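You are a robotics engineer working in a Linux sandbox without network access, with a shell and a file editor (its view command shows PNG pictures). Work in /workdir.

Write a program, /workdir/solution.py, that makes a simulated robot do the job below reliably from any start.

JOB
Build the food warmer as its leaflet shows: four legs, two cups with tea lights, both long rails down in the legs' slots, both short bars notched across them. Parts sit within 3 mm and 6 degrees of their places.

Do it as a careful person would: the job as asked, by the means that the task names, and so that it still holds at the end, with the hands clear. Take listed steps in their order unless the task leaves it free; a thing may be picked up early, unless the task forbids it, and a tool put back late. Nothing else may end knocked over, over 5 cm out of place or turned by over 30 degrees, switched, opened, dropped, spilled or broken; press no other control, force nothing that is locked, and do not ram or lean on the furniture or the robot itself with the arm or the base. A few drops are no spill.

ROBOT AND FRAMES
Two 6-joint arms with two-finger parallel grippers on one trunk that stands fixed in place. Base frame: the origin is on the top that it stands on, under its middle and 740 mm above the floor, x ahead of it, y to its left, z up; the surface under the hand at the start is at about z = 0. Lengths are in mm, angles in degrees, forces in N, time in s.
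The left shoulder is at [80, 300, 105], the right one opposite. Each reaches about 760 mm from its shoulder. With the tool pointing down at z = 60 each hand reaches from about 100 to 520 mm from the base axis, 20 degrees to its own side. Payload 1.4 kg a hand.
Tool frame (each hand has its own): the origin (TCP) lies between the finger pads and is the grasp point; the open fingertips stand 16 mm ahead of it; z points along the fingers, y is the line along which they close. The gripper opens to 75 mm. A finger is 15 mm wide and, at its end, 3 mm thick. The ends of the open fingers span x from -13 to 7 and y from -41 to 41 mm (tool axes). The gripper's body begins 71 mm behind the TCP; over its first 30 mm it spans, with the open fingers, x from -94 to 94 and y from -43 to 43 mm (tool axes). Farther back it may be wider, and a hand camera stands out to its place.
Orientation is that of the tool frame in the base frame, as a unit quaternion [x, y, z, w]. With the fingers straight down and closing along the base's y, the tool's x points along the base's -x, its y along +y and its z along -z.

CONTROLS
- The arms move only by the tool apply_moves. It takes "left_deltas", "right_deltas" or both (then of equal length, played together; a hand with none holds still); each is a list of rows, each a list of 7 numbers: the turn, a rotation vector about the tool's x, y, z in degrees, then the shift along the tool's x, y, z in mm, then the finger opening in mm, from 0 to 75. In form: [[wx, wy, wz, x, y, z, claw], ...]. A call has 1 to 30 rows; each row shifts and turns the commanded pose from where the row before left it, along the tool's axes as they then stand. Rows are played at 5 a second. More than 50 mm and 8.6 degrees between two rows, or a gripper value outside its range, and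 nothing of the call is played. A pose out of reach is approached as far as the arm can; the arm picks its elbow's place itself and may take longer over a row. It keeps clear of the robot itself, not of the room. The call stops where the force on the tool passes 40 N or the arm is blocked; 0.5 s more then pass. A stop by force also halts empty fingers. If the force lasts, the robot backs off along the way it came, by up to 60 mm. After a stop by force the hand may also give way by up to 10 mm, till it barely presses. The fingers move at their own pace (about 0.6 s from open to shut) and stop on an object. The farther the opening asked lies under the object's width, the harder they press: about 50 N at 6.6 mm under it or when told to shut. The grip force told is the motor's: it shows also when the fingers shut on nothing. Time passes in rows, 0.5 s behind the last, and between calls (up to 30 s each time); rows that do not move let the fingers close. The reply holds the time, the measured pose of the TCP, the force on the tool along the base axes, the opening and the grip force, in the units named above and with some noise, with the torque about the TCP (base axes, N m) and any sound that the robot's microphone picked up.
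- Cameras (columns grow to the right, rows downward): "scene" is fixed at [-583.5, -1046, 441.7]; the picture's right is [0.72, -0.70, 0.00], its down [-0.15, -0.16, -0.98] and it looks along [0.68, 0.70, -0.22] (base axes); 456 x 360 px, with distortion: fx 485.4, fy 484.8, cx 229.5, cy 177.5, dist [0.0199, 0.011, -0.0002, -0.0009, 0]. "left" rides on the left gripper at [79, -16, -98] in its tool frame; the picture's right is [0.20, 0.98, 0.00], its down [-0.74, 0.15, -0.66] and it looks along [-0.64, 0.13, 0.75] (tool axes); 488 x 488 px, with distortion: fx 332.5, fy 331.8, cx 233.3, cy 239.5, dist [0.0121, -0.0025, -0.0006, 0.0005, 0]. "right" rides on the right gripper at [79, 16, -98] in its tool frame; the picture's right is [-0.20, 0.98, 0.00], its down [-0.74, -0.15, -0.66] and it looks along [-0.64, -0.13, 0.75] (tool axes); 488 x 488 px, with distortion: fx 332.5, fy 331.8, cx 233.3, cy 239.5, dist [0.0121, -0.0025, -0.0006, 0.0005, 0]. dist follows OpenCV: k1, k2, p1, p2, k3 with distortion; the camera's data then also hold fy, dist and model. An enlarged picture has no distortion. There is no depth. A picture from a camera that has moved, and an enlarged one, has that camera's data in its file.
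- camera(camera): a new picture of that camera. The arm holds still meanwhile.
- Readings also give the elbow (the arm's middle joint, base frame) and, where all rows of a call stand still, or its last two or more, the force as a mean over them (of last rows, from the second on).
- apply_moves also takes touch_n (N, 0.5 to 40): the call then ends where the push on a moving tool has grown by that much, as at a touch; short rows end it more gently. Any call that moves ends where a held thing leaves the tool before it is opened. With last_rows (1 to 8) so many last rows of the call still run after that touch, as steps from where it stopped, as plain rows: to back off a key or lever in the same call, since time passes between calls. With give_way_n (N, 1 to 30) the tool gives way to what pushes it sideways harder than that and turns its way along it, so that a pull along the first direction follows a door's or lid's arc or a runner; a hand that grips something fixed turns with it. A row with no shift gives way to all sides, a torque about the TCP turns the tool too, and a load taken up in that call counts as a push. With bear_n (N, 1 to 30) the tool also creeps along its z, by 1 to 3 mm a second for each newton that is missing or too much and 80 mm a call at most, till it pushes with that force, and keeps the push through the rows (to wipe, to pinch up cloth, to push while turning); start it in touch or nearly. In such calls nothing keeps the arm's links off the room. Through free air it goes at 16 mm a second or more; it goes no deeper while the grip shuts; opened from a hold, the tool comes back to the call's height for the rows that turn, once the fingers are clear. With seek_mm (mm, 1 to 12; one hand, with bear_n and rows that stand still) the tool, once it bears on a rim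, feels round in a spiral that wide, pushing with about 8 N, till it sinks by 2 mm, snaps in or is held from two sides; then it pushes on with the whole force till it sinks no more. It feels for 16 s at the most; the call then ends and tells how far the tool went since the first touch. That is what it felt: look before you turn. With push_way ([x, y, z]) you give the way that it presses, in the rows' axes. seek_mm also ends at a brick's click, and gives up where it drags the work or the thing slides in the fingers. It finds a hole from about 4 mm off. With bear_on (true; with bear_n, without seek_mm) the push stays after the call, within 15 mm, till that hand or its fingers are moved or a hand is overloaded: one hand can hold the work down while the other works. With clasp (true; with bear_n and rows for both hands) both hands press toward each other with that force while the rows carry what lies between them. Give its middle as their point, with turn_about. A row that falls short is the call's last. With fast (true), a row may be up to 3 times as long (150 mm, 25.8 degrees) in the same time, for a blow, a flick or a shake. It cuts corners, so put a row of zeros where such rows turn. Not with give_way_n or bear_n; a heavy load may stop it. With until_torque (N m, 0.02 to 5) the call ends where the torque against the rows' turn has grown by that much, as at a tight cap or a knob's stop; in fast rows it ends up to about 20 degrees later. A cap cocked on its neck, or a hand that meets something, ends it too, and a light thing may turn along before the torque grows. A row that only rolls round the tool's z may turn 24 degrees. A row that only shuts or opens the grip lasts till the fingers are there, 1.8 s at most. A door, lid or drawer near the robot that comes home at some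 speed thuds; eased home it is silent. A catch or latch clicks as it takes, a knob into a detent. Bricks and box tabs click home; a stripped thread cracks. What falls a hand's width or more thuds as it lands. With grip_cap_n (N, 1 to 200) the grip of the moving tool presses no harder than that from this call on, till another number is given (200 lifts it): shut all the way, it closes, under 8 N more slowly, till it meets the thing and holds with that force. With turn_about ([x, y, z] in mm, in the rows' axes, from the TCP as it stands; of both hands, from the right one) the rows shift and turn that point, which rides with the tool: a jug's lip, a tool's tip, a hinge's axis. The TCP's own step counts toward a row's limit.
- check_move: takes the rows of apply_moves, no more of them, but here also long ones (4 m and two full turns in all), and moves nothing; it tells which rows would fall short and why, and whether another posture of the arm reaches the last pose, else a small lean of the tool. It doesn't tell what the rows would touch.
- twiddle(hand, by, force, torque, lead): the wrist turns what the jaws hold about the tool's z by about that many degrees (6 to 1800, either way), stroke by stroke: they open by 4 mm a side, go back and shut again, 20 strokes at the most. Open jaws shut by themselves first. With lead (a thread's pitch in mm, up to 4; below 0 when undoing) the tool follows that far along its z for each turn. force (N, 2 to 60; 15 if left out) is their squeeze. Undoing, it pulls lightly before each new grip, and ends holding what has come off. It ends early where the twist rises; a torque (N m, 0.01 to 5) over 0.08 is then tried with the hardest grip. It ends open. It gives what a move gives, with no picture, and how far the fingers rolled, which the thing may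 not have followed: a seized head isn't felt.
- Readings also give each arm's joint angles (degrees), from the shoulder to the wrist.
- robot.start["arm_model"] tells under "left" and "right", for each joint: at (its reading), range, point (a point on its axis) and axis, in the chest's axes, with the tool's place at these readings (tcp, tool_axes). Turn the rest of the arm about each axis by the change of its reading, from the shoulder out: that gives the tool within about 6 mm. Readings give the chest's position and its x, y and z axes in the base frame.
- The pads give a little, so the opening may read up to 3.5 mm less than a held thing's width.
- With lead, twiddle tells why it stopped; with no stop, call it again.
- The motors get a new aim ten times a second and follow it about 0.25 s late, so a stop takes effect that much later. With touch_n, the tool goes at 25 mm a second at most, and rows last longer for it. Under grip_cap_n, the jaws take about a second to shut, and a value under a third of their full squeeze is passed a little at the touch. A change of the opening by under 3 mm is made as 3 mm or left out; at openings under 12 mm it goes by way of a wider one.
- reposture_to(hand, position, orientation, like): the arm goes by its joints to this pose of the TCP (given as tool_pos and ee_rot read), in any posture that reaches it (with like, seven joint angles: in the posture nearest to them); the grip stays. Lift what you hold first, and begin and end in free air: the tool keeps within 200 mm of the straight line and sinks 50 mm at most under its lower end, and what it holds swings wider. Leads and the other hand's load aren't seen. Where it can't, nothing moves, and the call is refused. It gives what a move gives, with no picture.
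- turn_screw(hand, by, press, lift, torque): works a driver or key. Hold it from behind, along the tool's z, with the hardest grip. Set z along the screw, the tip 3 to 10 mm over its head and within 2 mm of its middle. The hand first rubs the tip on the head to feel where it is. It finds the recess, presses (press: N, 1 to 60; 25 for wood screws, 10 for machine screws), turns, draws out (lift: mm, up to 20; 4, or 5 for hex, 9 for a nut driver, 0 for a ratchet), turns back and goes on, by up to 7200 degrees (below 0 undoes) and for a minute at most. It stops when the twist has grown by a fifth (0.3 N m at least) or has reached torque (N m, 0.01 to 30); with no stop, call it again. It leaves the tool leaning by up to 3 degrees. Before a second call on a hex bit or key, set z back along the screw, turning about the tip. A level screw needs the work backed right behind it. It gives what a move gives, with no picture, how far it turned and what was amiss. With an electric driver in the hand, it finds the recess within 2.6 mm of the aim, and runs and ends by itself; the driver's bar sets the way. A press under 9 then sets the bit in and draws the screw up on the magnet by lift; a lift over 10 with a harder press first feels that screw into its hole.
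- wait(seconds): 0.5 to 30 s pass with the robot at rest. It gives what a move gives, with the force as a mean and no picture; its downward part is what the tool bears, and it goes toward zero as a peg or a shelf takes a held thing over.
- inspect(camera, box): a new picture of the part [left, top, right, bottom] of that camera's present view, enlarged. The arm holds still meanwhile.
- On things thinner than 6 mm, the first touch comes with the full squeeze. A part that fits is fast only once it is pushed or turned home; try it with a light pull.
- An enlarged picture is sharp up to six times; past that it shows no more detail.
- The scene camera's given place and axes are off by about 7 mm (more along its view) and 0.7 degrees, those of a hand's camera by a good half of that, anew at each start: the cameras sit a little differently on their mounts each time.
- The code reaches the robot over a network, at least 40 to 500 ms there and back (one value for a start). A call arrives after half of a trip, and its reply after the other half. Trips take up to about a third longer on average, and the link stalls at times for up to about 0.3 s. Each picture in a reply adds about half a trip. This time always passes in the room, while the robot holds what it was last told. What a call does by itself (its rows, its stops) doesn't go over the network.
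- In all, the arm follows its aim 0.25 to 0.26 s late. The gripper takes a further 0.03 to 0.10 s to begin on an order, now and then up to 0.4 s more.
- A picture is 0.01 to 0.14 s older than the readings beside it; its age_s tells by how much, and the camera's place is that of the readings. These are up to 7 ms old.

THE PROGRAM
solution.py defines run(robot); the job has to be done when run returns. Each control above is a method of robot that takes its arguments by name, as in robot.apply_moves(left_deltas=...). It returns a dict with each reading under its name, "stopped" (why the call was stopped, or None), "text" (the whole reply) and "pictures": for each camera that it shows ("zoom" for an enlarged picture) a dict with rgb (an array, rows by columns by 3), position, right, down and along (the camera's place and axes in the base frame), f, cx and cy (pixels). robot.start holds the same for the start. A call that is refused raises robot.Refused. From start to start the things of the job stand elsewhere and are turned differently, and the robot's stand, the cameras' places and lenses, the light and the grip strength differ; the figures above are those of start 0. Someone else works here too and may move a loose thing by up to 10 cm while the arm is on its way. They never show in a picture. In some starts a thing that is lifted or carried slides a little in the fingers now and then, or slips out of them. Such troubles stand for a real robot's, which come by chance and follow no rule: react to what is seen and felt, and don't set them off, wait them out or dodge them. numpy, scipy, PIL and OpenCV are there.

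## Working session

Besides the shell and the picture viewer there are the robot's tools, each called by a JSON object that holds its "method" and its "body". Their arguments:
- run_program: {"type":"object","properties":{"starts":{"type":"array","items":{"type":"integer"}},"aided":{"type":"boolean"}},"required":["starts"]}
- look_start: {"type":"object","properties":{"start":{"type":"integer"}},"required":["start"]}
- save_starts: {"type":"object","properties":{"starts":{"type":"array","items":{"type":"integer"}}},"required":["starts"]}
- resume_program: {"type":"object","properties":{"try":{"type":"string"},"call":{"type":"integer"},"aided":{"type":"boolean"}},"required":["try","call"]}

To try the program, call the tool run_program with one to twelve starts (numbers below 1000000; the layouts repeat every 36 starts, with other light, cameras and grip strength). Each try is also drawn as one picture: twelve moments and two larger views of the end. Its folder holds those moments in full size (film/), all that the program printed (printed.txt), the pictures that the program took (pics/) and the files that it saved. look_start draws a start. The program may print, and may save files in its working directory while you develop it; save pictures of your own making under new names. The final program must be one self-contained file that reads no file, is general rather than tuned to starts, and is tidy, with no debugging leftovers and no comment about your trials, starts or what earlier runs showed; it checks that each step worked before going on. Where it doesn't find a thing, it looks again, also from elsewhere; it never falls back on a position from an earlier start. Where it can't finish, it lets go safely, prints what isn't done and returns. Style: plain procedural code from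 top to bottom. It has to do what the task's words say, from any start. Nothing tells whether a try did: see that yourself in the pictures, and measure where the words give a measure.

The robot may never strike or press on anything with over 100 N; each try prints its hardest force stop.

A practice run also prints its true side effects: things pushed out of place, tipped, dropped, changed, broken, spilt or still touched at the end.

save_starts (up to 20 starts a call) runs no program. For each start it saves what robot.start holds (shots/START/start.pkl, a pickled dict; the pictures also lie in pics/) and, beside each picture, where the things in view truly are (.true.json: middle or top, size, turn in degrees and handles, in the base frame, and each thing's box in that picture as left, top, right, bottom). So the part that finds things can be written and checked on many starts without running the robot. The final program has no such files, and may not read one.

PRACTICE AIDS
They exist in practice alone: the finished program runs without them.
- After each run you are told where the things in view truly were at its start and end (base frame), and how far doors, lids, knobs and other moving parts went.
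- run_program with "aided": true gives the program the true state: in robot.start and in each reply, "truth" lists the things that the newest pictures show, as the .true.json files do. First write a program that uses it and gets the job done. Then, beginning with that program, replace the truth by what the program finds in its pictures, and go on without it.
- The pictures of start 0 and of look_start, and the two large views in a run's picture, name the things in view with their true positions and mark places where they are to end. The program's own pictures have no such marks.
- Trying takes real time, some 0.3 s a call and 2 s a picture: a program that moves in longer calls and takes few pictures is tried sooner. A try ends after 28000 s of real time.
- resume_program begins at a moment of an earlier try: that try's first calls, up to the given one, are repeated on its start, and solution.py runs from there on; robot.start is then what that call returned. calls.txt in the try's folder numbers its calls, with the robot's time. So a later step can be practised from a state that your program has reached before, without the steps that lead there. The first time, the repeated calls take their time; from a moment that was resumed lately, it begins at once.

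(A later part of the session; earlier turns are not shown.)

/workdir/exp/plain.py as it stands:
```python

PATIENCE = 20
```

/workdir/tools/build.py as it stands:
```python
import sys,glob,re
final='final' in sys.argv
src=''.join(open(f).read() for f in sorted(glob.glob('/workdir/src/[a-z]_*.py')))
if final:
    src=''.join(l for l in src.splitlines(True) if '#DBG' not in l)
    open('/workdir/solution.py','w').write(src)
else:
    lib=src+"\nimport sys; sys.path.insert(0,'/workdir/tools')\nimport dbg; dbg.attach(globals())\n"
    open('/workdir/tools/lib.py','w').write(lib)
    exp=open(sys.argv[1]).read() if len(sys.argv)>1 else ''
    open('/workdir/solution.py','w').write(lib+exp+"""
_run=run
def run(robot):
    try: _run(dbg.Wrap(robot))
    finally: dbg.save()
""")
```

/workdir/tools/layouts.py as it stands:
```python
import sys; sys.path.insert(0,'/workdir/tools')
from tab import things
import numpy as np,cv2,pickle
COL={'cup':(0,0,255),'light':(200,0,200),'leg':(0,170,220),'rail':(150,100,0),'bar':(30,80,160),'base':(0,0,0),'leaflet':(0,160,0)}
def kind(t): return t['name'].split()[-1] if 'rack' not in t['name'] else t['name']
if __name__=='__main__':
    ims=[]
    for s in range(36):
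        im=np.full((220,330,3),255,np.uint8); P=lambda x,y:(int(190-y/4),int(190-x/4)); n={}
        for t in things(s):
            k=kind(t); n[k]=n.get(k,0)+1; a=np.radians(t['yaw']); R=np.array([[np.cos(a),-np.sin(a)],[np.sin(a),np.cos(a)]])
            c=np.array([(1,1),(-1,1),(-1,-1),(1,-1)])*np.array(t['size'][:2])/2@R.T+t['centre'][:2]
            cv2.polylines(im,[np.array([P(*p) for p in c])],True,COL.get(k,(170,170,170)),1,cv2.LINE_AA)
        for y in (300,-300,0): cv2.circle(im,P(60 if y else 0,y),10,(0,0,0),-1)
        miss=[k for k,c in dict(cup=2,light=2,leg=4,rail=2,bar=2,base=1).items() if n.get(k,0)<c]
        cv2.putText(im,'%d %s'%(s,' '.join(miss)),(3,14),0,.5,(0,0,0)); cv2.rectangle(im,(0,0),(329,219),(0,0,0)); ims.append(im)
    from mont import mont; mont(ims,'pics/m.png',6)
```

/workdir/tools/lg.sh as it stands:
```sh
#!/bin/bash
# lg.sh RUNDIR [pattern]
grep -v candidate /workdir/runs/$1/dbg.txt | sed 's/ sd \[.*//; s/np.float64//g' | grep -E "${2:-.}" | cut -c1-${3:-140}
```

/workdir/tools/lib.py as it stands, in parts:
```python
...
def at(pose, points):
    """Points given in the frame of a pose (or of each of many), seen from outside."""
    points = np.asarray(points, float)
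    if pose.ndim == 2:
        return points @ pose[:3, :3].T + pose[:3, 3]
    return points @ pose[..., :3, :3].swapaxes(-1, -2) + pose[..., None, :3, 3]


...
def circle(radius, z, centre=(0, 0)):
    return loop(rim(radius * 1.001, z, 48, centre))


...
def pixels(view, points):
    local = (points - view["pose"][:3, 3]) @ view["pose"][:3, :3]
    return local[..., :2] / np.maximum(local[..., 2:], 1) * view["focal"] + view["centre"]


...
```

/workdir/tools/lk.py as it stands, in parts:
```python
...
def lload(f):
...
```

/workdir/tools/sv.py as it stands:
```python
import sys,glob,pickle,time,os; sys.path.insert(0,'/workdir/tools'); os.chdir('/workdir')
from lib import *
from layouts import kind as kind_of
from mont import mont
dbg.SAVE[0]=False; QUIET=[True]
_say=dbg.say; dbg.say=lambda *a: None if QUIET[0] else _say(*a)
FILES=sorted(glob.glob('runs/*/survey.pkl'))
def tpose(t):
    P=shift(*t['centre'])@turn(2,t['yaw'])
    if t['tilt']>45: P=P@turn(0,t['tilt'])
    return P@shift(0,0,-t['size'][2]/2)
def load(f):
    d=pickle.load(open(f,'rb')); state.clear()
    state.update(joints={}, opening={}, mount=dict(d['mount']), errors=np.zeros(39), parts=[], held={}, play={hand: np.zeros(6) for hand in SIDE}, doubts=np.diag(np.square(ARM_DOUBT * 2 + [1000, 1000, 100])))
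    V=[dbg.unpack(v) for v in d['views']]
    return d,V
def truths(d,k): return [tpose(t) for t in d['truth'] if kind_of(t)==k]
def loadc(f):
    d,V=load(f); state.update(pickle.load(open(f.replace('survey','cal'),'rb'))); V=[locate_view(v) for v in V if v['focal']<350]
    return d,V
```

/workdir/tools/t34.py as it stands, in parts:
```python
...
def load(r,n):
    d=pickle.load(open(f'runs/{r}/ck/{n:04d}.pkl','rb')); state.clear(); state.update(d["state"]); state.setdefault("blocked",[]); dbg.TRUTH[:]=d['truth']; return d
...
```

```bash
cd /workdir && cat src/f_find.py
```

```text
# ---------------------------------------------------------------- finding things

UNSEEN, WOOD, SEAM, DARK, GREY, WHITE, RED, COPPER, BRASS = range(9)
GRID, GRID_SHAPE = np.array([[0, 2, -100], [2, 0, -580], [0, 0, 1.0]]), (385, 700)
HALF_TURN = turn(2, np.array([0, 180]))
FLAT = list(HALF_TURN @ shift(0, 12, 3) @ turn(0, 90))
LYING = [half @ shift(-44, 0, 9) @ turn(1, 90) @ turn(2, roll) for half in HALF_TURN for roll in (0, 90)]

# The ways a thing may rest: its colours, the heights at which they show, the half length and width of that
# patch, how far it may lean, and the poses that look alike from above.
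RESTS = dict(
    base=[((DARK, GREY), (13,), 112, 80, 0.1, [np.eye(4)])],
    cup=[((RED,), (4, 16), 21, 21, 1, [np.eye(4)])],
    light=[((WHITE,), (24,), 17, 17, 1, [np.eye(4)])],
    leg=[((BRASS,), (36, 56, 76), 9, 9, 1, list(shift(0, 0, 7) @ turn(2, np.arange(0, 180, 30)))),
         ((BRASS,), (12,), 44, 9, 3, LYING)],
    rail=[((GREY, WHITE), (27,), 112, 4, 0.5, [shift(0, 0, 4)]), ((GREY, WHITE), (6,), 112, 12, 10, FLAT)],
    bar=[((COPPER,), (14, 26), 80, 4, 0.5, [shift(0, 0, 4)]), ((COPPER,), (6,), 80, 12, 10, FLAT)])
# For a part that lies any way: its colours, its half length and width, and its turns about its middle when it lies along x.
TUMBLED = [turn(2, yaw) @ turn(0, tilt) for tilt in range(0, 181, 45) for yaw in range(0, 360 if tilt % 180 else 1, 60)]
ROLLED = list(turn(0, np.arange(0, 360, 45)))
STRAY = dict(cup=((RED,), 20, 20, TUMBLED), light=((GREY, WHITE), 16, 16, TUMBLED),
             leg=((BRASS,), 44, 10, [roll @ turn(1, end) for roll in ROLLED[:4] for end in (90, -90)]),
             rail=((GREY, WHITE), 112, 12, ROLLED), bar=((COPPER,), 80, 12, ROLLED))


def paint(labels, view, corners, label):
    """Gives one label to all pixels that a convex solid covers or nearly covers."""
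    corners = corners[at(inv(view["pose"]), corners)[:, 2] > 5]
    if len(corners) > 2:
        outline = cv2.convexHull(pixels(view, corners).clip(-9000, 9000).astype(np.int32))
        cv2.fillConvexPoly(labels, outline, label)
        cv2.polylines(labels, [outline], True, label, 9)


def colour_labels(view):
    """Names the colour of each pixel, judged against the wood of the table."""
    logs = np.log(smooth(view))
    red, blue, light = logs[..., 0] - logs[..., 1], logs[..., 2] - logs[..., 1], logs.mean(2)
    wood = (np.abs(red + blue / 2 - 0.02) < 0.1) & (np.abs(blue + 0.31) < 0.13)
    if wood.sum() < 2000:
        return np.zeros(wood.shape, np.uint8)
    blue = blue - np.median(blue[wood])
    red = red - np.median(red[wood]) + blue / 2
    share = cv2.blur(wood.astype(np.float32), (91, 91))
    light = light - (cv2.blur(light * wood, (91, 91)) + 0.02 * np.median(light[wood])) / (share + 0.02)
    rough = cv2.morphologyEx(cv2.blur(light, (3, 3)), cv2.MORPH_GRADIENT, np.ones((5, 5))) > 0.13
    labels = np.select([(red > 0.3) & (blue > -0.07), (red > 0.14) & (blue <= -0.07), blue < -0.24,
                        (blue > 0.15) & (light < -0.45), (blue > 0.15) & (light > 0.3), blue > 0.15, rough],
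                       [RED, COPPER, BRASS, DARK, WHITE, GREY, SEAM], WOOD).astype(np.uint8)
    v, u = np.indices(labels.shape)
    rays = unit(np.dstack([u - view["centre"][0], v - view["centre"][1], np.full(u.shape, view["focal"])]))
    labels[rays @ view["pose"][2, :3] > -0.5] = UNSEEN
    shoulder, elbow = (60, 300 * SIDE[view["hand"]], 0), links(view["hand"], view["joints"])[0]
    arm = [rim(48, 0, 12) + shoulder, rim(55, 150, 12) + shoulder, at(elbow, rim(45, -100, 12))]
    for corners in [corners for corners, _ in view["gripper"]] + [np.r_[arm[0], arm[1]], np.r_[arm[1], arm[2]]]:
        paint(labels, view, corners, UNSEEN)
    return labels


def from_above(views, colours, heights, caution=0.1):
    """A map of the table: in what share of the views each spot has these colours at these heights."""
    hits, looks = np.zeros(GRID_SHAPE, np.float32), np.zeros(GRID_SHAPE, np.float32)
    for view, z in itertools.product(views, heights):
        if "labels" not in view:
            view["labels"] = colour_labels(view)
        lens = np.array([[view["focal"], 0, view["centre"][0]], [0, view["focal"], view["centre"][1]], [0, 0, 1]])
        to_picture = lens @ (inv(view["pose"]) @ shift(0, 0, z))[:3, [0, 1, 3]] @ GRID
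        labels = cv2.warpPerspective(view["labels"], to_picture, GRID_SHAPE[::-1], flags=cv2.WARP_INVERSE_MAP)
        hits += np.isin(np.arange(9), colours)[labels]
        looks += labels != UNSEEN
    return hits / (looks + caution)


def cell(point):
    return (inv(GRID) @ (point[0], point[1], 1))[:2].astype(int)


def patches(evidence, half_length, half_width):
    """The places and turns at which a patch of this size stands out from what lies around it, with their scores."""
    reach = int(np.hypot(half_length, half_width)) // 2 + 8
    x, y = np.indices((2 * reach + 1,) * 2) * 2.0 - 2 * reach
    best, best_yaw = np.full(GRID_SHAPE, -1, np.float32), np.zeros(GRID_SHAPE)
    for yaw in np.arange(0, 180, 360 / half_length) if half_length > half_width else [0]:
        cos, sin = np.cos(np.radians(yaw)), np.sin(np.radians(yaw))
        outside = np.maximum(np.abs(x * cos + y * sin) - half_length, np.abs(y * cos - x * sin) - half_width)
        inner, ring = outside < 0, (outside > 5) & (outside < 13)
        score = cv2.filter2D(evidence, -1, inner / inner.sum() - 1.3 * ring / ring.sum())
        best_yaw[score > best] = yaw
        best = np.maximum(best, score)
    found = []
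    while best[:-15].max() > 0.2 and len(found) < 8:
        row, column = np.unravel_index(best[:-15].argmax(), GRID_SHAPE)
        pose = shift(*(GRID @ (column, row, 1))[:2], 0) @ turn(2, best_yaw[row, column])
        found.append((best[row, column], pose))
        ends = at(pose, [(half_length - half_width, 0, 0), (half_width - half_length, 0, 0)])
        cv2.line(best, cell(ends[0]), cell(ends[1]), -1, 2 * half_width + 8)
    return found


def middle(kind, pose):
    return at(pose, (0, 0, SIZE[kind][2] / 2))


def best_views(views, kind, pose):
    """The views that show a good deal of a thing, the best first."""
    counts = [len(edge_points(view, SHAPES[kind], pose, view["gripper"], 4)[0]) for view in views]
    return [views[i] for i in np.argsort(counts)[::-1] if counts[i] > max(15, max(counts) / 4)]


def resting_guesses(kind, views):
    """For each patch of a part's colour on the table: its score, the poses that would explain it, and their doubt."""
    found = []
    for colours, heights, half_length, half_width, lean, poses in RESTS[kind]:
        yaw = 2.5 if half_length > half_width else 12 if kind == "leg" else 0.1
        covariance = doubt((5, 4, 4, lean, min(lean, 2), yaw), inv(poses[0]))
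        found += [(score, patch @ np.array(poses), covariance)
                  for score, patch in patches(from_above(views, colours, heights), half_length, half_width)]
    return found


def stray_guesses(kind, views):
    """The same for a part that may lean or lie on something: lines in space on which the views agree that its colour shows."""
    random, (colours, half_length, half_width, turns) = state["random"], STRAY[kind]
    views = [dict(view, labels=colour_labels(view)) for view in views]
    for view, part in itertools.product(views, of_kind(kind)):
        for corners, _ in placed(SHAPES[kind][1], pose_of(part)):
            paint(view["labels"], view, corners, WOOD)
    evidence = np.array([cv2.blur(from_above(views, colours, (z,), 0.4), (3, 3)) for z in range(0, 120, 4)])
    inner = [(x, 0, 0) for x in np.linspace(4 - half_length, half_length - 4, 9)]
    outer = [(x, s * (half_width + 10), 0) for x, _, _ in inner[::2] for s in (1, -1)] + [(s * (half_length + 10), 0, 0) for s in (1, -1)]
    if SIZE[kind][3]:
        inner, outer = list(rim(half_width - 4, 0, 7)) + [(0, 0, 10), (0, 0, -10)], list(rim(half_width + 12, 0, 12))
    level, row, column = random.choice(np.argwhere(evidence >= min(0.55, evidence.max())), 80000).T
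    lines = shift(GRID[0, 2] + 2 * row, GRID[1, 2] + 2 * column, 4 * level) @ turn(2, random.uniform(0, 180, len(row)))
    lines = lines @ turn(1, random.normal(0, 20, len(row)))
    for size in (6, 4, 3, 2, 1, 0):
        x, y, z = np.moveaxis(at(lines, inner + outer), -1, 0)
        spots = np.rint([z / 4, (x - GRID[0, 2]) / 2, (y - GRID[1, 2]) / 2]).astype(int)
        values = evidence.flat[np.ravel_multi_index(spots, evidence.shape, mode="clip")] * (z > -4)
        scores = values[:, :9].mean(1) - values[:, 9:].mean(1) - z.mean(1) / 600
        order = np.argsort(-scores)
        order = order[np.sort(np.unique(lines[order, :2, 3] // 8, axis=0, return_index=True)[1])[:300]]
        lines, scores = lines[order], scores[order]
        if size:
            steps = random.normal(size=(40, len(lines), 6)) * (1, 1, 1, 0, 60 / half_length, 60 / half_length) * size
            lines = np.r_[lines, (lines @ twist(steps.reshape(-1, 6)).reshape(40, -1, 4, 4)).reshape(-1, 4, 4)]
    found, to_foot = [], shift(0, 0, -SIZE[kind][2] / 2)
    deviations = (5, 5, 5, 18, 18, 0.1) if SIZE[kind][3] else (5, 5, 6, 7, 7, 15) if kind == "leg" else (6, 5, 5, 15, 3, 3)
    for score, line in zip(scores, lines):
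        if score > 0.2 and all(norm((line[:3, 3] - middle(kind, guesses[0])) * (1, 1, 0.8)) > 30 for _, guesses, _ in found):
            line = shift(*line[:3, 3]) if SIZE[kind][3] else line
            found.append((score, line @ np.array(turns) @ to_foot, doubt(deviations, inv(to_foot))))
    return found


def agreed_pose(kind, views, guesses, covariance):
    """The pose near one of the guesses on which the best views agree, and the share of its edges that they show."""
    views, others = best_views(views, kind, guesses[0])[:3], solids_near(middle(kind, guesses[0]))
    results = [(guesses[0], 0)]
    for view in views:
        pose, _, share = fit([view], SHAPES[kind], guesses, covariance, others)
        shown, whole = (len(edge_points(view, SHAPES[kind], pose, solids, 4)[0]) for solids in (view["gripper"] + others, view["gripper"]))
        share *= min(shown / (0.6 * whole + 1), 1)
        if share > max(results[-1][1] - 0.1, ENOUGH[kind]):
            alike = doubt((6, 6, 3, 1.5, 1.5, 1.5), inv(pose) @ shift(*middle(kind, pose)))
            shares = [fit([other], SHAPES[kind], [pose], alike, others)[2] for other in views if other is not view]
            results = sorted(results + [(pose, np.mean([share, *shares, max(shares, default=share)]))], key=lambda result: result[1])
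    return results[-1]


def likeliest(kind, candidates, spot, count):
    """The best few candidates for a missing part, those near a spot first."""
    candidates = [(score - (norm((middle(kind, guesses[0]) - spot)[:2]) / 900) ** 2, guesses, covariance)
                  for score, guesses, covariance in candidates if is_new(kind, guesses[0])]
    return sorted(candidates, key=lambda candidate: -candidate[0])[:count]


def find(kind, views, spot, strays):
    """Adds to the list of parts the missing ones of a kind that these views show."""
    candidates, fitted = likeliest(kind, resting_guesses(kind, views), spot, missing(kind) + 4), []
    for score, guesses, covariance in candidates + (likeliest(kind, stray_guesses(kind, views), spot, 4) if strays else []):
        pose, share = agreed_pose(kind, views, guesses, covariance)
        share -= 0.05 * min(sum(other == kind and norm(point - middle(kind, pose)) < 30 for other, point in state["given_up"]), 3)
        dbg.say("candidate", kind, len(guesses), score, middle(kind, guesses[0]), share, dbg.off(kind, pose))  #DBG
        on_base = distance(middle(kind, pose), block(base_pose(), 112, 80, 150)) < 30
        if share > ENOUGH[kind] and -15 < lowest(kind, pose) < (115 if on_base else 35):
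            fitted.append((score + 4 * share, pose))
    for _, pose in sorted(fitted, key=lambda result: -result[0]):
        if missing(kind) and is_new(kind, pose):
            state["parts"].append(dict(kind=kind, pose=pose))


def is_new(kind, pose):
    """Whether a part at this pose would be another thing than those that are known."""
    known = [part_block(kind, pose_of(part)) for part in of_kind(kind)] + state["fixtures"]
    return all(distance(middle(kind, pose), other) > 8 for other in known)


def lowest(kind, pose):
    return min(corners[:, 2].min() for corners, _ in placed(SHAPES[kind][1], pose))


def of_kind(kind):
    return [part for part in state["parts"] if part["kind"] == kind]


def missing(kind):
    return len(PLACES_OF[kind]) - len(of_kind(kind))


def leaflet_blocks(views):
    """Leaflets as obstacles. Each leans back from a long front edge, where the wood ends."""
    paper = [np.roll(from_above(views, (DARK, GREY, WHITE), (z,)), -round(z * 0.35), 0) for z in (0, 60)]
    wood = cv2.dilate(np.roll(from_above(views, (WOOD, SEAM), (0,)), 6, 0), np.ones((13, 1)))
    band = paper[0] * paper[1] * wood
    band[:cell((400, 0))[1]] = 0
    edges = []
    for score, edge_pose in patches(band, 210, 12):
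        if score > 0.4 and all(norm(edge_pose[:2, 3] - other[:2, 3]) > 380 for other in edges):
            edges.append(edge_pose @ turn(2, -90))
    return [leaflet_block(edge_pose @ shift(-12, 0, 0)) for edge_pose in edges]


def leaflet_block(edge_pose):
    return block(edge_pose @ turn(1, 35) @ shift(10, 0, 0), 10, 215, 330)
```

```bash
cd /workdir && ls runs/040_start139 | head -30; ls runs/040_start139/pics | wc -l; grep -n "cup" runs/040_start139/dbg.txt | grep candidate | head -50 | cut -c1-170; ls shots | tr '\n' ' '
```

```text
calls.txt
ck
dbg.txt
film
film.png
fits
log.pkl
looked_0092.pkl
looked_0117.pkl
looked_0126.pkl
looked_0151.pkl
looked_0193.pkl
looked_0219.pkl
looked_0228.pkl
looked_0253.pkl
looked_0261.pkl
looked_0287.pkl
looked_0296.pkl
looked_0321.pkl
looked_0329.pkl
looked_0355.pkl
looked_0363.pkl
looked_0388.pkl
looked_0396.pkl
looked_0432.pkl
looked_0457.pkl
pics
printed.txt
solution.py
surveyed.pkl
668
48:[ 83  210s] candidate cup 1 0.72 [468. 222.  10.] 0.74 cup(467,220) e[ 7. -6. -3.] y0 t0
56:[ 83  212s] candidate cup 1 0.57 [ -8. 458.  10.] 0.42 cup(-6,456) e[ 4. -0. -1.] y0 t0
60:[ 83  212s] candidate cup 1 -0.22 [ 270. -580.   10.] 0.00 cup(270,-580) e[-190. -806.    0.] y0 t0
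64:[ 83  213s] candidate cup 1 -0.28 [ 354. -580.   10.] 0.00 cup(354,-580) e[-106. -806.    0.] y0 t0
272:[117  557s] candidate cup 20 0.01 [ 638.65 -173.3    80.88] 0.39 cup(641,-172) e[ 181. -398.   73.] y0 t148
275:[117  559s] candidate cup 20 0.01 [ 615.16 -160.35  104.84] 0.00 cup(615,-160) e[ 155. -386.   95.] y0 t0
278:[117  561s] candidate cup 20 0.00 [ 680.49 -173.97   65.98] 0.00 cup(680,-174) e[ 220. -400.   56.] y0 t0
282:[117  565s] candidate cup 20 -0.08 [ 671.28 -208.49   49.68] 0.00 cup(671,-208) e[ 211. -434.   40.] y0 t0
290:[126  603s] candidate cup 20 0.02 [ 611.56 -157.21  110.06] 0.00 cup(612,-157) e[ 152. -383.  100.] y0 t0
294:[126  609s] candidate cup 20 -0.00 [ 635.5  -172.47   82.42] 0.39 cup(637,-173) e[ 177. -399.   74.] y0 t148
297:[126  615s] candidate cup 20 -0.03 [ 668.94 -185.59   63.53] 0.00 cup(669,-186) e[ 209. -412.   54.] y0 t0
300:[126  623s] candidate cup 20 -0.13 [ 699.82 -170.09   65.17] 0.00 cup(700,-170) e[ 240. -396.   55.] y0 t0
310:[151  682s] candidate cup 20 0.02 [ 11.34 447.52  13.89] 0.35 cup(17,450) e[27. -6.  2.] y0 t34
351:[219  848s] candidate cup 20 0.02 [ 626.27 -167.7    90.94] 0.00 cup(626,-168) e[ 166. -394.   81.] y0 t0
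355:[219  852s] candidate cup 20 -0.03 [ 673.67 -206.84   46.53] 0.20 cup(670,-209) e[ 210. -435.   34.] y0 t42
359:[219  855s] candidate cup 20 -0.03 [ 660.49 -179.63   69.25] 0.32 cup(658,-181) e[ 198. -407.   58.] y0 t41
361:[219  856s] candidate cup 20 -0.17 [ 624.96 -295.53   85.79] 0.45 cup(628,-289) e[ 294. -453.   15.] y0 t163
369:[228  900s] candidate cup 20 0.03 [ 682.69 -174.94   60.14] 0.00 cup(683,-175) e[ 223. -401.   50.] y0 t0
372:[228  904s] candidate cup 20 0.02 [ 613.44 -158.5   111.01] 0.00 cup(613,-159) e[ 153. -385.  101.] y0 t0
377:[228  907s] candidate cup 20 -0.01 [ 654.09 -178.62   72.61] 0.38 cup(654,-178) e[ 194. -404.   63.] y0 t147
380:[228  910s] candidate cup 20 -0.03 [ 678.97 -205.26   45.46] 0.00 cup(679,-205) e[ 219. -431.   35.] y0 t0
396:[287 1040s] candidate cup 20 0.04 [ 689.71 -173.45   63.82] 0.00 cup(690,-173) e[ 230. -399.   54.] y0 t0
401:[287 1050s] candidate cup 20 0.03 [ 637.6  -168.73   85.24] 0.39 cup(637,-169) e[ 177. -395.   75.] y0 t148
404:[287 1053s] candidate cup 20 0.02 [ 608.98 -155.7   109.78] 0.00 cup(609,-156) e[ 149. -382.  100.] y0 t0
407:[287 1058s] candidate cup 20 -0.08 [ 656.39 -187.71   64.13] 0.00 cup(656,-188) e[ 196. -414.   54.] y0 t0
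413:[296 1085s] candidate cup 20 0.41 [-117.96   67.28   44.25] 0.00 cup(-118,67) e[-108. -389.   34.] y0 t0
415:[296 1087s] candidate cup 20 0.37 [-71.14  63.1   60.31] 0.00 cup(-71,63) e[ -61. -393.   50.] y0 t0
419:[296 1090s] candidate cup 20 0.14 [-38.88  61.77  80.02] 0.23 cup(-40,62) e[-374. -102.   15.] y0 t26
422:[296 1092s] candidate cup 20 0.03 [ 601.97 -153.87  115.72] 0.00 cup(602,-154) e[ 268. -318.   49.] y0 t0
426:[321 1152s] candidate cup 20 0.40 [-115.83   66.34   41.67] 0.00 cup(-116,66) e[-106. -390.   32.] y0 t0
430:[321 1163s] candidate cup 20 0.29 [-78.24  65.47  56.  ] 0.33 cup(-77,65) e[ -67. -391.   45.] y0 t146
434:[321 1177s] candidate cup 20 0.08 [-47.79  62.85  77.18] 0.00 cup(-48,63) e[-382. -101.   10.] y0 t0
449:[355 1257s] candidate cup 20 0.00 [ 614.37 -160.61  104.35] 0.32 cup(617,-158) e[ 157. -384.   95.] y0 t42
452:[355 1259s] candidate cup 20 -0.00 [ 641.4  -173.08   83.31] 0.00 cup(641,-173) e[ 181. -399.   73.] y0 t0
455:[355 1263s] candidate cup 20 -0.04 [ 672.12 -204.57   46.87] 0.00 cup(672,-205) e[ 212. -431.   37.] y0 t0
458:[355 1268s] candidate cup 20 -0.06 [ 682.54 -174.02   65.59] 0.00 cup(683,-174) e[ 223. -400.   56.] y0 t0
468:[363 1309s] candidate cup 20 0.01 [ 634.43 -169.53   84.91] 0.40 cup(635,-167) e[ 175. -393.   75.] y0 t148
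471:[363 1314s] candidate cup 20 -0.00 [ 607.19 -159.56  113.98] 0.00 cup(607,-160) e[ 147. -386.  104.] y0 t0
474:[363 1319s] candidate cup 20 -0.04 [ 688.46 -170.28   62.  ] 0.00 cup(688,-170) e[ 228. -396.   52.] y0 t0
477:[363 1324s] candidate cup 20 -0.07 [ 676.11 -198.65   47.07] 0.00 cup(676,-199) e[ 216. -425.   37.] y0 t0
490:[396 1404s] candidate cup 1 0.38 [-20. 466.  10.] 0.50 cup(-14,463) e[-4.  7. -7.] y0 t0
492:[396 1407s] candidate cup 20 0.46 [-23.33 468.75   5.87] 0.49 cup(-19,469) e[ -9.  13. -10.] y0 t44
494:[396 1410s] candidate cup 20 0.46 [  0.67 447.61  26.47] 0.46 cup(2,447) e[12. -9.  8.] y0 t4
496:[396 1413s] candidate cup 20 0.42 [ 24.95 424.96  51.98] 0.44 cup(24,419) e[ 34. -37.  39.] y0 t43
498:[396 1418s] candidate cup 20 0.37 [ 45.62 404.12  72.24] 0.44 cup(47,398) e[ 57. -58.  54.] y0 t170
0 1 10 11 12 13 14 15 16 17 18 19 2 20 21 22 23 24 25 26 27 28 29 3 30 31 32 33 34 35 36 37 38 39 4 5 6 7 8 9 
```

```bash
cd /workdir && cat tools/lk.py; cat tools/fs.py; sed -n 1,200p tools/dbg.py | head -120
```

```text
"""finder regression on the looked_*.pkl files: python tools/lk.py kinds [glob]"""
from sv import *
def lload(f):
    d=pickle.load(open(f,'rb')); state.clear(); state.update(d['state'])
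    for k,v in dict(racks=[],given_mount=state['mount'],given_up=[],tried=[]).items(): state.setdefault(k,v)
    T=[]
    for ts in d['truth']:
        for t in (ts if isinstance(ts,list) else [ts]):
            T=[o for o in T if not(o['name']==t['name'] and norm(np.subtract(o['centre'],t['centre']))<3)]+[t]
    dbg.TRUTH[:]=T
    return d,[locate_view(dbg.unpack(v)) for v in d['views']]
if __name__=='__main__':
  kinds=sys.argv[1].split(','); pat=sys.argv[2] if len(sys.argv)>2 else '*'
  files=sorted(glob.glob(f'runs/{pat}/looked_*.pkl'))
  if len(sys.argv)>3: a,b=map(int,sys.argv[3].split('/')); files=files[a::b]
  for f in files:
    d=pickle.load(open(f,'rb'))
    if d['kind'] not in kinds: continue
    d,V=lload(f); kind=d['kind']; before=list(state['parts']); t=time.time(); state['given_up']=[]
    if not V: continue
    find(kind,V,d.get('spot',([p for k,p in d['state'].get('given_up',[]) if k==kind] or [base_pose()[:3,3]])[-1]),True)
    new=[p for p in state['parts'] if all(p is not o for o in before)]
    T=[(np.round(t_['centre']),round(t_['tilt'])) for t_ in dbg.TRUTH if dbg.kind_of(t_)==kind and all(norm(middle(kind,pose_of(p))-t_['centre'])>8 for p in before if p['kind']==kind)]
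    print(f[5:-4].replace('looked_',''),len(V),'%.0fs'%(time.time()-t),[dbg.off(kind,p['pose']) for p in new],'TRUE',*[f'{c.astype(int)}t{a}' for c,a in T],flush=True)
from sv import *
def lsv(f):
    d=pickle.load(open(f,'rb')); state.clear(); state.update(d['state']); state.setdefault('racks',[]); state.setdefault('given_mount',state['mount'])
    V=[locate_view(dbg.unpack(v)) for v in d['views']]; return d,V
if __name__=='__main__':
  strays=sys.argv[1]=='1'
  for r in sys.argv[2:]:
    d,V=lsv(f'runs/{r}/surveyed.pkl'); dbg.TRUTH[:]=d['truth']; state['parts']=[]; t=time.time(); out=[]
    for kind in GATES: find(kind,V,base_pose()[:3,3],strays)
    bad=[]
    for p in state['parts']:
        T=[t_ for t_ in d['truth'] if dbg.kind_of(t_)==p['kind']]; m=middle(p['kind'],p['pose'])
        e=min([norm(m-t_['centre']) for t_ in T] or [99])
        if e>12 or tilt_of(p['pose'])>6: bad.append(dbg.off(p['kind'],p['pose']))
    print(r,len(state['parts']),'%.0fs'%(time.time()-t),bad,flush=True)
import numpy as np, cv2, pickle, os, time
np.set_printoptions(precision=2,suppress=True,linewidth=170)
G={}; LOG=[]; N=[0]; T0=time.time(); CALLS=[0]; SAVE=[True]
def attach(g): G.clear(); G['g']=g
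def say(*a):
    s=' '.join(('%.2f'%x if isinstance(x,(float,np.floating)) else str(x)) for x in a)
    if SAVE[0]:
        with open('dbg.txt','a') as f: f.write('[%3d %4.0fs] %s\n'%(CALLS[0],time.time()-T0,s))
    else: print(s)
def noted(r):
    st=G['g']['state']
    if 'aim' in st:
        LOG.append(dict(call=CALLS[0],aim={k:np.array(v) for k,v in st['aim'].items()},q=dict(st['joints']),r={k:v for k,v in r.items() if k not in('pictures','arm_model','truth')}))
def overlay(v,shape,pose,bl,im=None,col=(0,255,0),step=5):
    g=G['g']
    if im is None: im=v['rgb'][:,:,::-1].copy()
    P,D=g['edge_points'](v,shape,pose,bl,step)
    for u in g['pixels'](v,g['at'](pose,P)): cv2.circle(im,(int(u[0]*16),int(u[1]*16)),8,col,-1,cv2.LINE_AA,4)
    return im
def fitted(views,shape,res,blockers,guess,cov=None):
    g=G['g']; N[0]+=1; kind=([k for k,s in list(g['SHAPES'].items())+list(g['HELD_SHAPES'].items())+[('ends',s) for s in g['ENDS'].values()] if s is shape]+['warmer' if len(shape[0])>100 else 'fingers'])[0]
    say('fit',N[0],kind,'share',res[2],'off',g['untwist'](np.linalg.inv(guess)@res[0]),'sd',np.sqrt(np.diag(res[1])))
    if not SAVE[0]: return
    os.makedirs('fits',exist_ok=True)
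    for i,(v,b) in enumerate(zip(views,blockers)):
        im=overlay(v,shape,res[0],b); cv2.putText(im,'%d %s %.2f'%(N[0],kind,res[2]),(4,482),0,0.5,(0,255,255),1)
        cv2.imwrite('fits/%03d_%d_%s.jpg'%(N[0],i,kind),im,[1,88])
    pickle.dump(dict(views=[pack(v) for v in views],kind=kind,shape=shape,res=res,blockers=blockers,guess=guess,cov=cov),open('fits/%03d.pkl'%N[0],'wb'))
def pack(v):
    d={k:x for k,x in v.items() if k not in('image','maps','rgb','labels')}; d['png']=cv2.imencode('.png',v['rgb'])[1]; return d
def unpack(d):
    v=dict(d); v['rgb']=cv2.imdecode(d['png'],1); return v
class Wrap:
    def __init__(s,r): s.r=r; s.start=r.start; s.Refused=r.Refused; s.truth=r.start.get('truth'); seen_truth(s.truth)
    def __getattr__(s,k):
        f=getattr(s.r,k)
        def call(**kw):
            CALLS[0]+=1
            r=forced(f,kw) if k=='apply_moves' and HAZARD[0] else f(**kw)
            if 'truth' in r and r.get('pictures'): s.truth=r['truth']; seen_truth(s.truth)
            return r
        return call
def save(): pickle.dump(dict(log=LOG,led=LED),open('log.pkl','wb'))

LED=[]; TRUTH=[]
def led(hand,path,moving,way,free):
    st=G['g']['state']; LED.append(dict(call=CALLS[0],hand=hand,start=path[0],end=path[-1],n=len(path),moving=moving,way=way,free=free,aim=st['aim'][hand],q=st['joints'][hand],play=st['play'][hand],sag=st['sag'][hand],drag=st['drag'][hand]))
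def kind_of(t): return t['name'].split()[-1] if 'rack' not in t['name'] else t['name']
NOW=[]
def seen_truth(T):
    NOW[:]=NOW[-12:]+[T or []]
    for t in T or []:
        TRUTH[:]=[o for o in TRUTH if not(o['name']==t['name'] and np.linalg.norm(np.subtract(o['centre'],t['centre']))<3)]+[t]
def off(kind,P):
    g=G['g']; T=[t for t in TRUTH if kind_of(t)==kind]; m=g['middle'](kind,P)
    if not T: return '%s %s y%.0f t%.0f'%(kind,m.round(),g['yaw_of'](P),g['tilt_of'](P))
    t=min(T,key=lambda t:np.linalg.norm(m-t['centre']))
    return '%s(%.0f,%.0f) e%s y%.0f t%.0f'%(kind,*m[:2],(m-t['centre']).round(),0 if kind in('cup','light') else (g['yaw_of'](P)-t['yaw']+90)%180-90,g['tilt_of'](P))
def parts():
    g=G['g']; say('PARTS',*[off(p['kind'],g['pose_of'](p)) for p in g['state']['parts']],'base',g['state']['errors'][36:])
def keep(views):
    st=G['g']['state']; say('fixtures',*[np.linalg.inv(b[0])[:3,3] for b in st['fixtures']]); say('errors',st['errors'][:18],st['errors'][18:36])
    if SAVE[0]: pickle.dump(dict(views=[pack(v) for v in views],truth=TRUTH,state={k:v for k,v in st.items() if k not in('robot','reply')}),open('surveyed.pkl','wb'))
def checkpoint():
    st=G['g']['state']
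    if not SAVE[0]: return
    os.makedirs('ck',exist_ok=True); say('CK',CALLS[0],'placed',len(G['g']['on_warmer']()),'held',[(h,p['kind']) for h,p in st['held'].items()])
    pickle.dump(dict(state={k:v for k,v in st.items() if k!='robot'},truth=TRUTH,calls=CALLS[0],n=N[0]),open('ck/%04d.pkl'%CALLS[0],'wb'))
def restore(robot,f):
    d=pickle.load(open(f,'rb')); st=G['g']['state']; st.clear(); st.update(d['state'],robot=robot); st.setdefault('given_up',[]); st.setdefault('tried',[]); st.setdefault('blocked',[]); TRUTH[:]=d['truth']; CALLS[0]=d['calls']; N[0]=d['n']
def looked(kind,views,spot=None):
    st=G['g']['state']
    if SAVE[0]: pickle.dump(dict(kind=kind,spot=spot,views=[pack(v) for v in views],truth=NOW,state={k:v for k,v in st.items() if k not in('robot','reply')}),open('looked_%04d.pkl'%CALLS[0],'wb'))

HAZARD=[0]; RNG=[None]; DROPS=[0]
def forced(f,kw):
    """practice only: lets a held part go in the middle of a move"""
    st=G['g']['state']
    if RNG[0] is None: RNG[0]=np.random.default_rng(int(abs(st['given_mount']['left'][0,3]+st['errors'][36])*1e4)+CALLS[0])
    for hand,part in st['held'].items():
        rows=kw.get(hand+'_deltas')
        if rows and rows[0][6]==0 and part.get('dropped',0)<1 and DROPS[0]<HAZARD[1]:
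            for i,row in enumerate(rows):
                if RNG[0].random()<HAZARD[0]*(0.001+0.0004*np.linalg.norm(row[3:6])):
                    rows=[list(x) for x in rows[:i+2]]; w=min(part['width']+10,75)
                    for x in rows[i:]: x[6]=w
                    rows=(rows+[[0]*6+[w]]+[[0]*7]*4)[-30:] if len(rows)<=25 else None
                    if rows is None: break
                    r=dict(f(**{hand+'_deltas':rows})); r['stopped']='FORCED the held thing left the tool'; DROPS[0]+=1
                    say('DROP',part['kind'],hand,G['g']['pose_of'](part)[:3,3],r[hand+'_tool_pos'])
                    return r
    return f(**kw)
```

```bash
cd /workdir && cat tools/sv.py | head -40; cat > tools/t41.py <<'E'
from lk import *
import cv2
d,V=lload(sys.argv[1]); p=np.array(eval(sys.argv[2]),float)
ims=[]
for i,v in enumerate(V):
    loc=at(inv(v['pose']),p)
    if loc[2]<20: continue
    u=pixels(v,p[None])[0]
    if -20<u[0]<508 and -20<u[1]<508:
        im=v['rgb'][:,:,::-1].copy(); cv2.circle(im,(int(u[0]),int(u[1])),30,(0,255,0),1); cv2.putText(im,'%d %s'%(i,v['hand']),(4,20),0,0.7,(0,255,255),2); ims.append(im)
print(len(V),len(ims))
ims=ims[:6]
while len(ims)%3: ims.append(np.zeros_like(ims[0]))
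cv2.imwrite('pics/t41.png',np.vstack([np.hstack(ims[i:i+3]) for i in range(0,len(ims),3)]))
E
python tools/build.py exp/plain.py >/dev/null; PYTHONPATH=tools python tools/t41.py runs/040_start139/looked_0151.pkl "(-10,456,10)"
```

```text
import sys,glob,pickle,time,os; sys.path.insert(0,'/workdir/tools'); os.chdir('/workdir')
from lib import *
from layouts import kind as kind_of
from mont import mont
dbg.SAVE[0]=False; QUIET=[True]
_say=dbg.say; dbg.say=lambda *a: None if QUIET[0] else _say(*a)
FILES=sorted(glob.glob('runs/*/survey.pkl'))
def tpose(t):
    P=shift(*t['centre'])@turn(2,t['yaw'])
    if t['tilt']>45: P=P@turn(0,t['tilt'])
    return P@shift(0,0,-t['size'][2]/2)
def load(f):
    d=pickle.load(open(f,'rb')); state.clear()
    state.update(joints={}, opening={}, mount=dict(d['mount']), errors=np.zeros(39), parts=[], held={}, play={hand: np.zeros(6) for hand in SIDE}, doubts=np.diag(np.square(ARM_DOUBT * 2 + [1000, 1000, 100])))
    V=[dbg.unpack(v) for v in d['views']]
    return d,V
def truths(d,k): return [tpose(t) for t in d['truth'] if kind_of(t)==k]
def loadc(f):
    d,V=load(f); state.update(pickle.load(open(f.replace('survey','cal'),'rb'))); V=[locate_view(v) for v in V if v['focal']<350]
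    return d,VTraceback (most recent call last):
  File "/workdir/tools/t41.py", line 1, in <module>
    from lk import *
  File "/workdir/tools/lk.py", line 2, in <module>
    from sv import *
  File "/workdir/tools/sv.py", line 2, in <module>
    from lib import *
  File "/workdir/tools/lib.py", line 9, in <module>
    import cv2
ModuleNotFoundError: No module named 'cv2'
```

```bash
cd /workdir && echo $PYTHONPATH; python tools/t41.py runs/040_start139/looked_0151.pkl "(-10,456,10)"
```

```text
30 7
```

View /workdir/pics/t41.png

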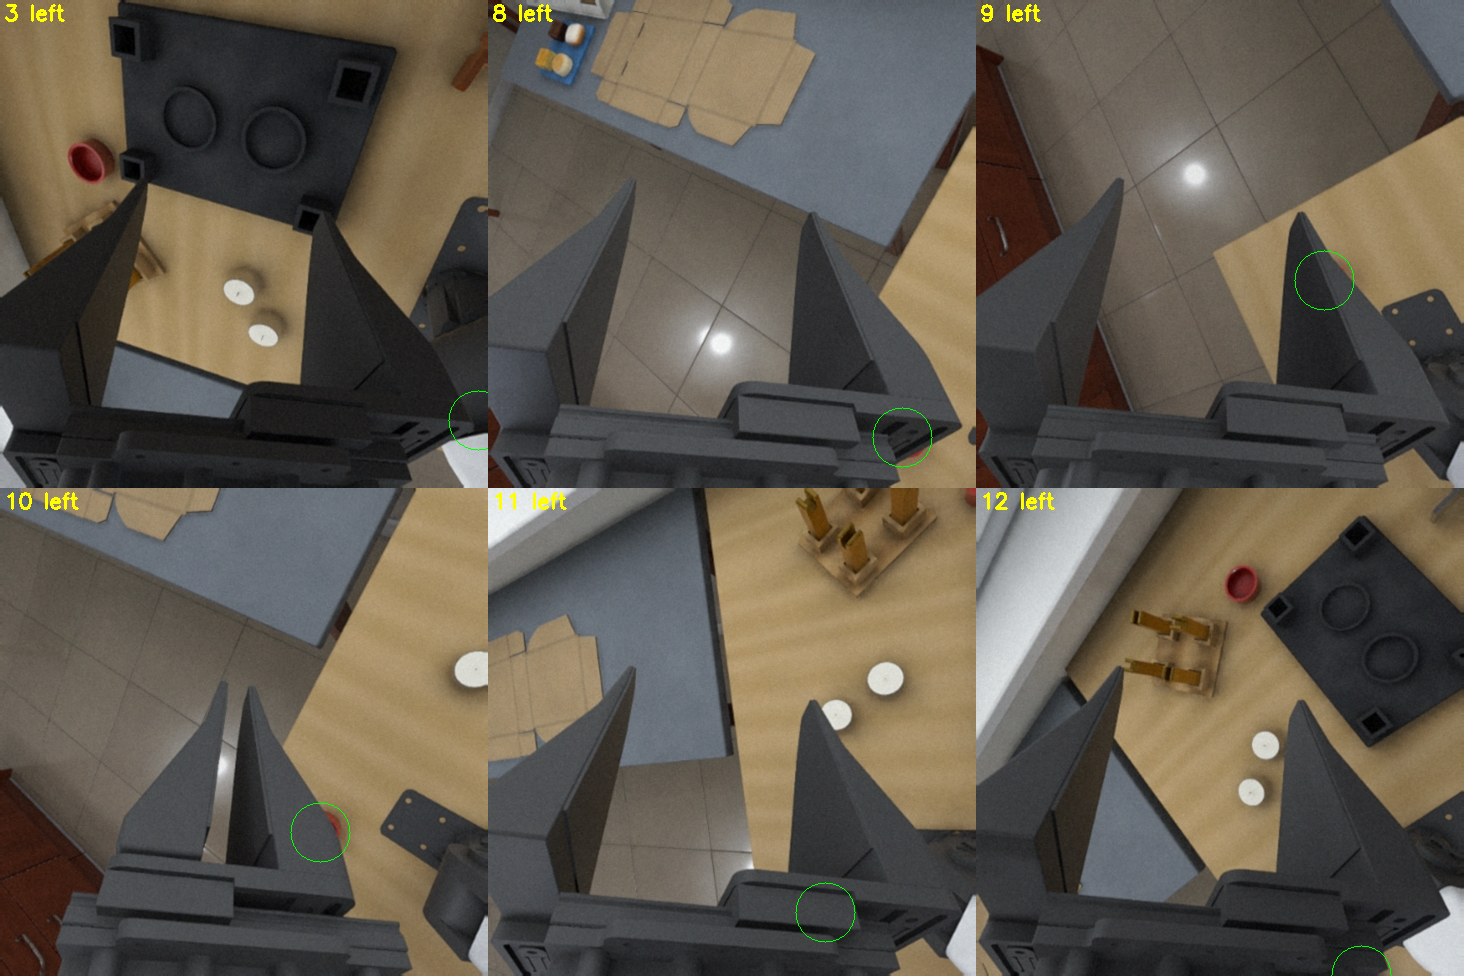

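```bash
cd /workdir && tools/lg.sh 040_start142 "TROUBLE|sight|jobs|clearing|CK|gripped|PUT" 150 | sed -n 8,50p; grep "candidate light" runs/040_start142/dbg.txt | sed -n 6,60p | cut -c1-150
```

```text
[116  586s] CK 116 placed 1 held []
[116  586s] jobs cup [('left', 1, (5.8))]
[119  599s] sight 0.84 cup(570,150) e[1. 1. 0.] y0 t0
[123  607s] sight 0.86 cup(570,150) e[1. 1. 1.] y0 t0
[127  613s] gripped cup 45.90
[128  617s] CK 128 placed 1 held [('left', 'cup')]
[148  677s] CHECK cup 0.79 [-0.24  0.91  0.23  0.14  0.11  0.  ] free 0.78 [-0.24  0.93  0.22  0.2  -0.01 75.03]
[148  677s] CK 148 placed 2 held []
[148  677s] jobs light [('left', 2, (6.3)), ('left', 3, (6.3))]
[151  685s] sight 0.82 light(198,426) e[-2.  1.  1.] y0 t1
[155  697s] sight 0.81 light(198,426) e[-2.  1.  1.] y0 t1
[158  703s] gripped light 36.70
[159  707s] CK 159 placed 2 held [('left', 'light')]
[181  764s] CHECK light 0.83 [ 0.33 -0.01  0.38  0.01  0.53 -0.  ] free 0.84 [ 0.25 -0.13  0.51  0.29  0.63 60.41]
[181  764s] CK 181 placed 3 held []
[181  764s] jobs light [('left', 3, (12.2))]
[184  774s] sight 0.83 light(154,297) e[-2. -0.  2.] y0 t0
[188  782s] sight 0.80 light(154,297) e[-2.  0.  2.] y0 t1
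[190  786s] gripped light 36.70
[191  788s] TROUBLE the left arm did not get through: stopped in row 8 (left hand): the held thing left the tool; the commanded pose is now the measur
[191  788s] CK 191 placed 3 held [('left', 'light')]
[195  793s] CK 195 placed 3 held []
[218  856s] jobs light []
[221  895s] sight 0.14 light(271,534) e[ 71. 109.   6.] y0 t89
[221  895s] TROUBLE a light is no longer where it was
[221  895s] CK 221 placed 3 held []
[230  945s] jobs light []
[233  973s] sight 0.16 light(252,548) e[ 52. 123.   5.] y0 t85
[233  973s] TROUBLE a light is no longer where it was
[233  973s] CK 233 placed 3 held []
[241 1044s] jobs light []
[241 1044s] clearing light 0
[241 1044s] TROUBLE no light is within reach
[241 1044s] CK 241 placed 3 held []
[251 1147s] jobs light []
[251 1148s] clearing light 0
[251 1148s] TROUBLE no light is within reach
[251 1148s] CK 251 placed 3 held []
[260 1225s] jobs light []
[260 1225s] clearing light 0
[260 1225s] TROUBLE no light is within reach
[260 1225s] CK 260 placed 3 held []
[294 1404s] jobs light [('left', 3, (14.9))]
[ 82  225s] candidate light 1 0.14 [ 484. -376.   12.] 0.31 light(484,-376) e[ 328. -673.   -2.] y0 t0
[218  838s] candidate light 1 0.53 [160. 298.  12.] 0.34 light(160,298) e[-1. -1. -3.] y0 t0
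[218  838s] candidate light 1 0.33 [-100.  652.   12.] 0.00 light(-100,652) e[-300.  227.    0.] y0 t0
[218  840s] candidate light 1 0.14 [266. 732.  12.] 0.00 light(266,732) e[ 66. 307.   0.] y0 t0
[218  847s] candidate light 20 0.65 [263.16 542.12   4.53] 0.42 light(267,546) e[ 67. 121.  -7.] y0 t89
[218  848s] candidate light 20 0.60 [163.52 297.     3.78] 0.71 light(154,294) e[-2. -3. -8.] y0 t30
[218  850s] candidate light 20 0.52 [-23.33 -20.64   4.97] 0.40 light(-24,-14) e[-180. -311.   -7.] y0 t35
[218  856s] candidate light 20 0.52 [255.12 600.38   3.88] 0.36 light(257,599) e[ 57. 174.  -9.] y0 t90
[230  919s] candidate light 1 0.26 [260. 564.  12.] -0.05 light(260,564) e[ 60. 139.   0.] y0 t0
[230  927s] candidate light 20 0.72 [253.41 546.41   6.11] 0.32 light(257,539) e[ 57. 114.  -6.] y0 t92
[230  929s] candidate light 20 0.62 [ 25.62 528.04   6.45] 0.44 light(28,524) e[-172.   99.  -10.] y0 t98
[230  941s] candidate light 20 0.61 [290.04 543.89   4.43] 0.27 light(290,545) e[ 90. 120.  -8.] y0 t82
[230  945s] candidate light 20 0.61 [391.   758.37   4.59] 0.34 light(392,758) e[192. 333.  -4.] y0 t35
[241  998s] candidate light 1 0.28 [ 80. 558.  12.] 0.00 light(80,558) e[-120.  133.    0.] y0 t0
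[241  999s] candidate light 1 0.25 [128. 586.  12.] 0.00 light(128,586) e[-72. 161.   0.] y0 t0
[241 1008s] candidate light 20 0.76 [258.03 542.4    3.78] 0.30 light(260,545) e[ 60. 120.  -8.] y0 t90
[241 1015s] candidate light 20 0.68 [575.62 546.47   4.61] 0.34 light(577,544) e[377. 119.  -5.] y0 t107
[241 1031s] candidate light 20 0.65 [323.8  541.32   4.21] 0.41 light(323,546) e[123. 121.  -8.] y0 t104
[241 1044s] candidate light 20 0.65 [156.89 524.42   3.98] 0.32 light(151,522) e[-49.  97.  -6.] y0 t100
[251 1086s] candidate light 1 0.23 [366. 550.  12.] 0.00 light(366,550) e[166. 125.   0.] y0 t0
[251 1099s] candidate light 20 0.66 [623.   672.31   5.48] 0.00 light(623,672) e[423. 247.  -7.] y0 t0
[251 1105s] candidate light 20 0.65 [618.42 626.67   4.23] 0.00 light(618,627) e[418. 202.  -8.] y0 t0
[251 1128s] candidate light 20 0.63 [649.98 549.52   8.72] 0.36 light(647,546) e[447. 121.  -6.] y0 t98
[251 1147s] candidate light 20 0.63 [586.26 543.46   4.43] 0.30 light(587,542) e[387. 117.  -8.] y0 t94
[260 1199s] candidate light 20 0.71 [620.92 668.51   7.33] 0.00 light(621,669) e[421. 244.  -5.] y0 t0
[260 1209s] candidate light 20 0.66 [651.71 543.97   4.36] 0.36 light(652,544) e[452. 119.  -7.] y0 t91
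[260 1216s] candidate light 20 0.64 [626.42 631.3    3.89] 0.00 light(626,631) e[426. 206.  -8.] y0 t0
[260 1225s] candidate light 20 0.61 [587.32 691.62   6.7 ] 0.00 light(587,692) e[387. 267.  -5.] y0 t0
[269 1253s] candidate light 1 0.21 [432. 548.  12.] 0.00 light(432,548) e[232. 123.   0.] y0 t0
[269 1261s] candidate light 20 0.66 [526.31 801.14   6.88] 0.23 light(527,801) e[327. 376.   3.] y0 t38
[269 1270s] candidate light 20 0.65 [681.35 550.83   5.93] 0.38 light(682,552) e[482. 127.  -7.] y0 t59
[269 1287s] candidate light 20 0.65 [651.81 556.58   5.93] 0.24 light(647,546) e[447. 121. -11.] y0 t87
[269 1304s] candidate light 20 0.65 [467.63 546.73   8.57] 0.29 light(472,538) e[272. 113.   3.] y0 t93
[294 1358s] candidate light 1 0.17 [266. 722.  12.] 0.00 light(266,722) e[ 66. 297.   0.] y0 t0
[294 1359s] candidate light 1 0.15 [160. 298.  12.] 0.33 light(160,298) e[-1. -1. -3.] y0 t0
[294 1359s] candidate light 1 0.03 [-100.  674.   12.] 0.00 light(-100,674) e[-300.  249.    0.] y0 t0
[294 1374s] candidate light 20 0.67 [650.33 546.77   4.73] 0.32 light(648,544) e[448. 119.  -8.] y0 t102
[294 1380s] candidate light 20 0.62 [613.24 691.04   6.15] 0.00 light(613,691) e[413. 266.  -6.] y0 t0
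[294 1387s] candidate light 20 0.61 [615.51 544.71   4.05] 0.40 light(615,544) e[415. 119.  -8.] y0 t102
[294 1404s] candidate light 20 0.61 [539.82 546.1    3.8 ] 0.32 light(538,544) e[338. 119.  -9.] y0 t102
```

```bash
cd /workdir && python tools/t41.py runs/040_start142/looked_0199.pkl "(160,298,12)" || ls runs/040_start142/looked*; grep "candidate light\|jobs light\|sight" runs/040_start142/dbg.txt | tail -22 | cut -c1-150 | head -14
```

```text
runs/040_start142/looked_0195.pkl
runs/040_start142/looked_0218.pkl
runs/040_start142/looked_0230.pkl
runs/040_start142/looked_0241.pkl
runs/040_start142/looked_0251.pkl
runs/040_start142/looked_0260.pkl
runs/040_start142/looked_0269.pkl
runs/040_start142/looked_0294.pkl
[294 1380s] candidate light 20 0.62 [613.24 691.04   6.15] 0.00 light(613,691) e[413. 266.  -6.] y0 t0
[294 1387s] candidate light 20 0.61 [615.51 544.71   4.05] 0.40 light(615,544) e[415. 119.  -8.] y0 t102
[294 1404s] candidate light 20 0.61 [539.82 546.1    3.8 ] 0.32 light(538,544) e[338. 119.  -9.] y0 t102
[294 1404s] jobs light [('left', 3, np.float64(14.9))]
[297 1426s] sight 0.82 light(158,299) e[-3. -0.  2.] y0 t0
[301 1435s] sight 0.81 light(159,299) e[-2. -0.  2.] y0 t1
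[329 1532s] sight 0.59 leg(383,389) e[-0.  1.  1.] y-0 t2
[333 1546s] sight 0.64 leg(382,389) e[-1.  1.  2.] y0 t2
[369 1663s] sight 0.61 leg(399,326) e[-1.  0.  2.] y-1 t2
[373 1677s] sight 0.61 leg(399,328) e[-1.  2.  1.] y-0 t2
[433 1906s] sight 0.59 leg(463,346) e[ 1.  3. -0.] y-0 t1
[437 1919s] sight 0.62 leg(461,345) e[-1.  2.  2.] y0 t2
[478 2021s] sight 0.57 leg(446,405) e[1. 0. 1.] y-0 t2
[482 2032s] sight 0.58 leg(444,407) e[-1.  2.  3.] y-1 t3Traceback (most recent call last):
  File "/workdir/tools/t41.py", line 3, in <module>
    d,V=lload(sys.argv[1]); p=np.array(eval(sys.argv[2]),float)
        ~~~~~^^^^^^^^^^^^^
  File "/workdir/tools/lk.py", line 4, in lload
    d=pickle.load(open(f,'rb')); state.clear(); state.update(d['state'])
                  ~~~~^^^^^^^^
FileNotFoundError: [Errno 2] No such file or directory: 'runs/040_start142/looked_0199.pkl'
```

```bash
cd /workdir && python tools/t41.py runs/040_start142/looked_0218.pkl "(160,298,12)"; python - <<'E'
import sys; sys.path.insert(0,'/workdir/tools')
from lk import *
for f in ('0195','0218'):
    d=pickle.load(open(f'runs/040_start142/looked_{f}.pkl','rb')); print(f,len(d['views']),d['spot'])
E
```

```text
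11 7
0195 0 [157.36 299.36   0.  ]
0218 11 [157.36 299.36   0.  ]
```

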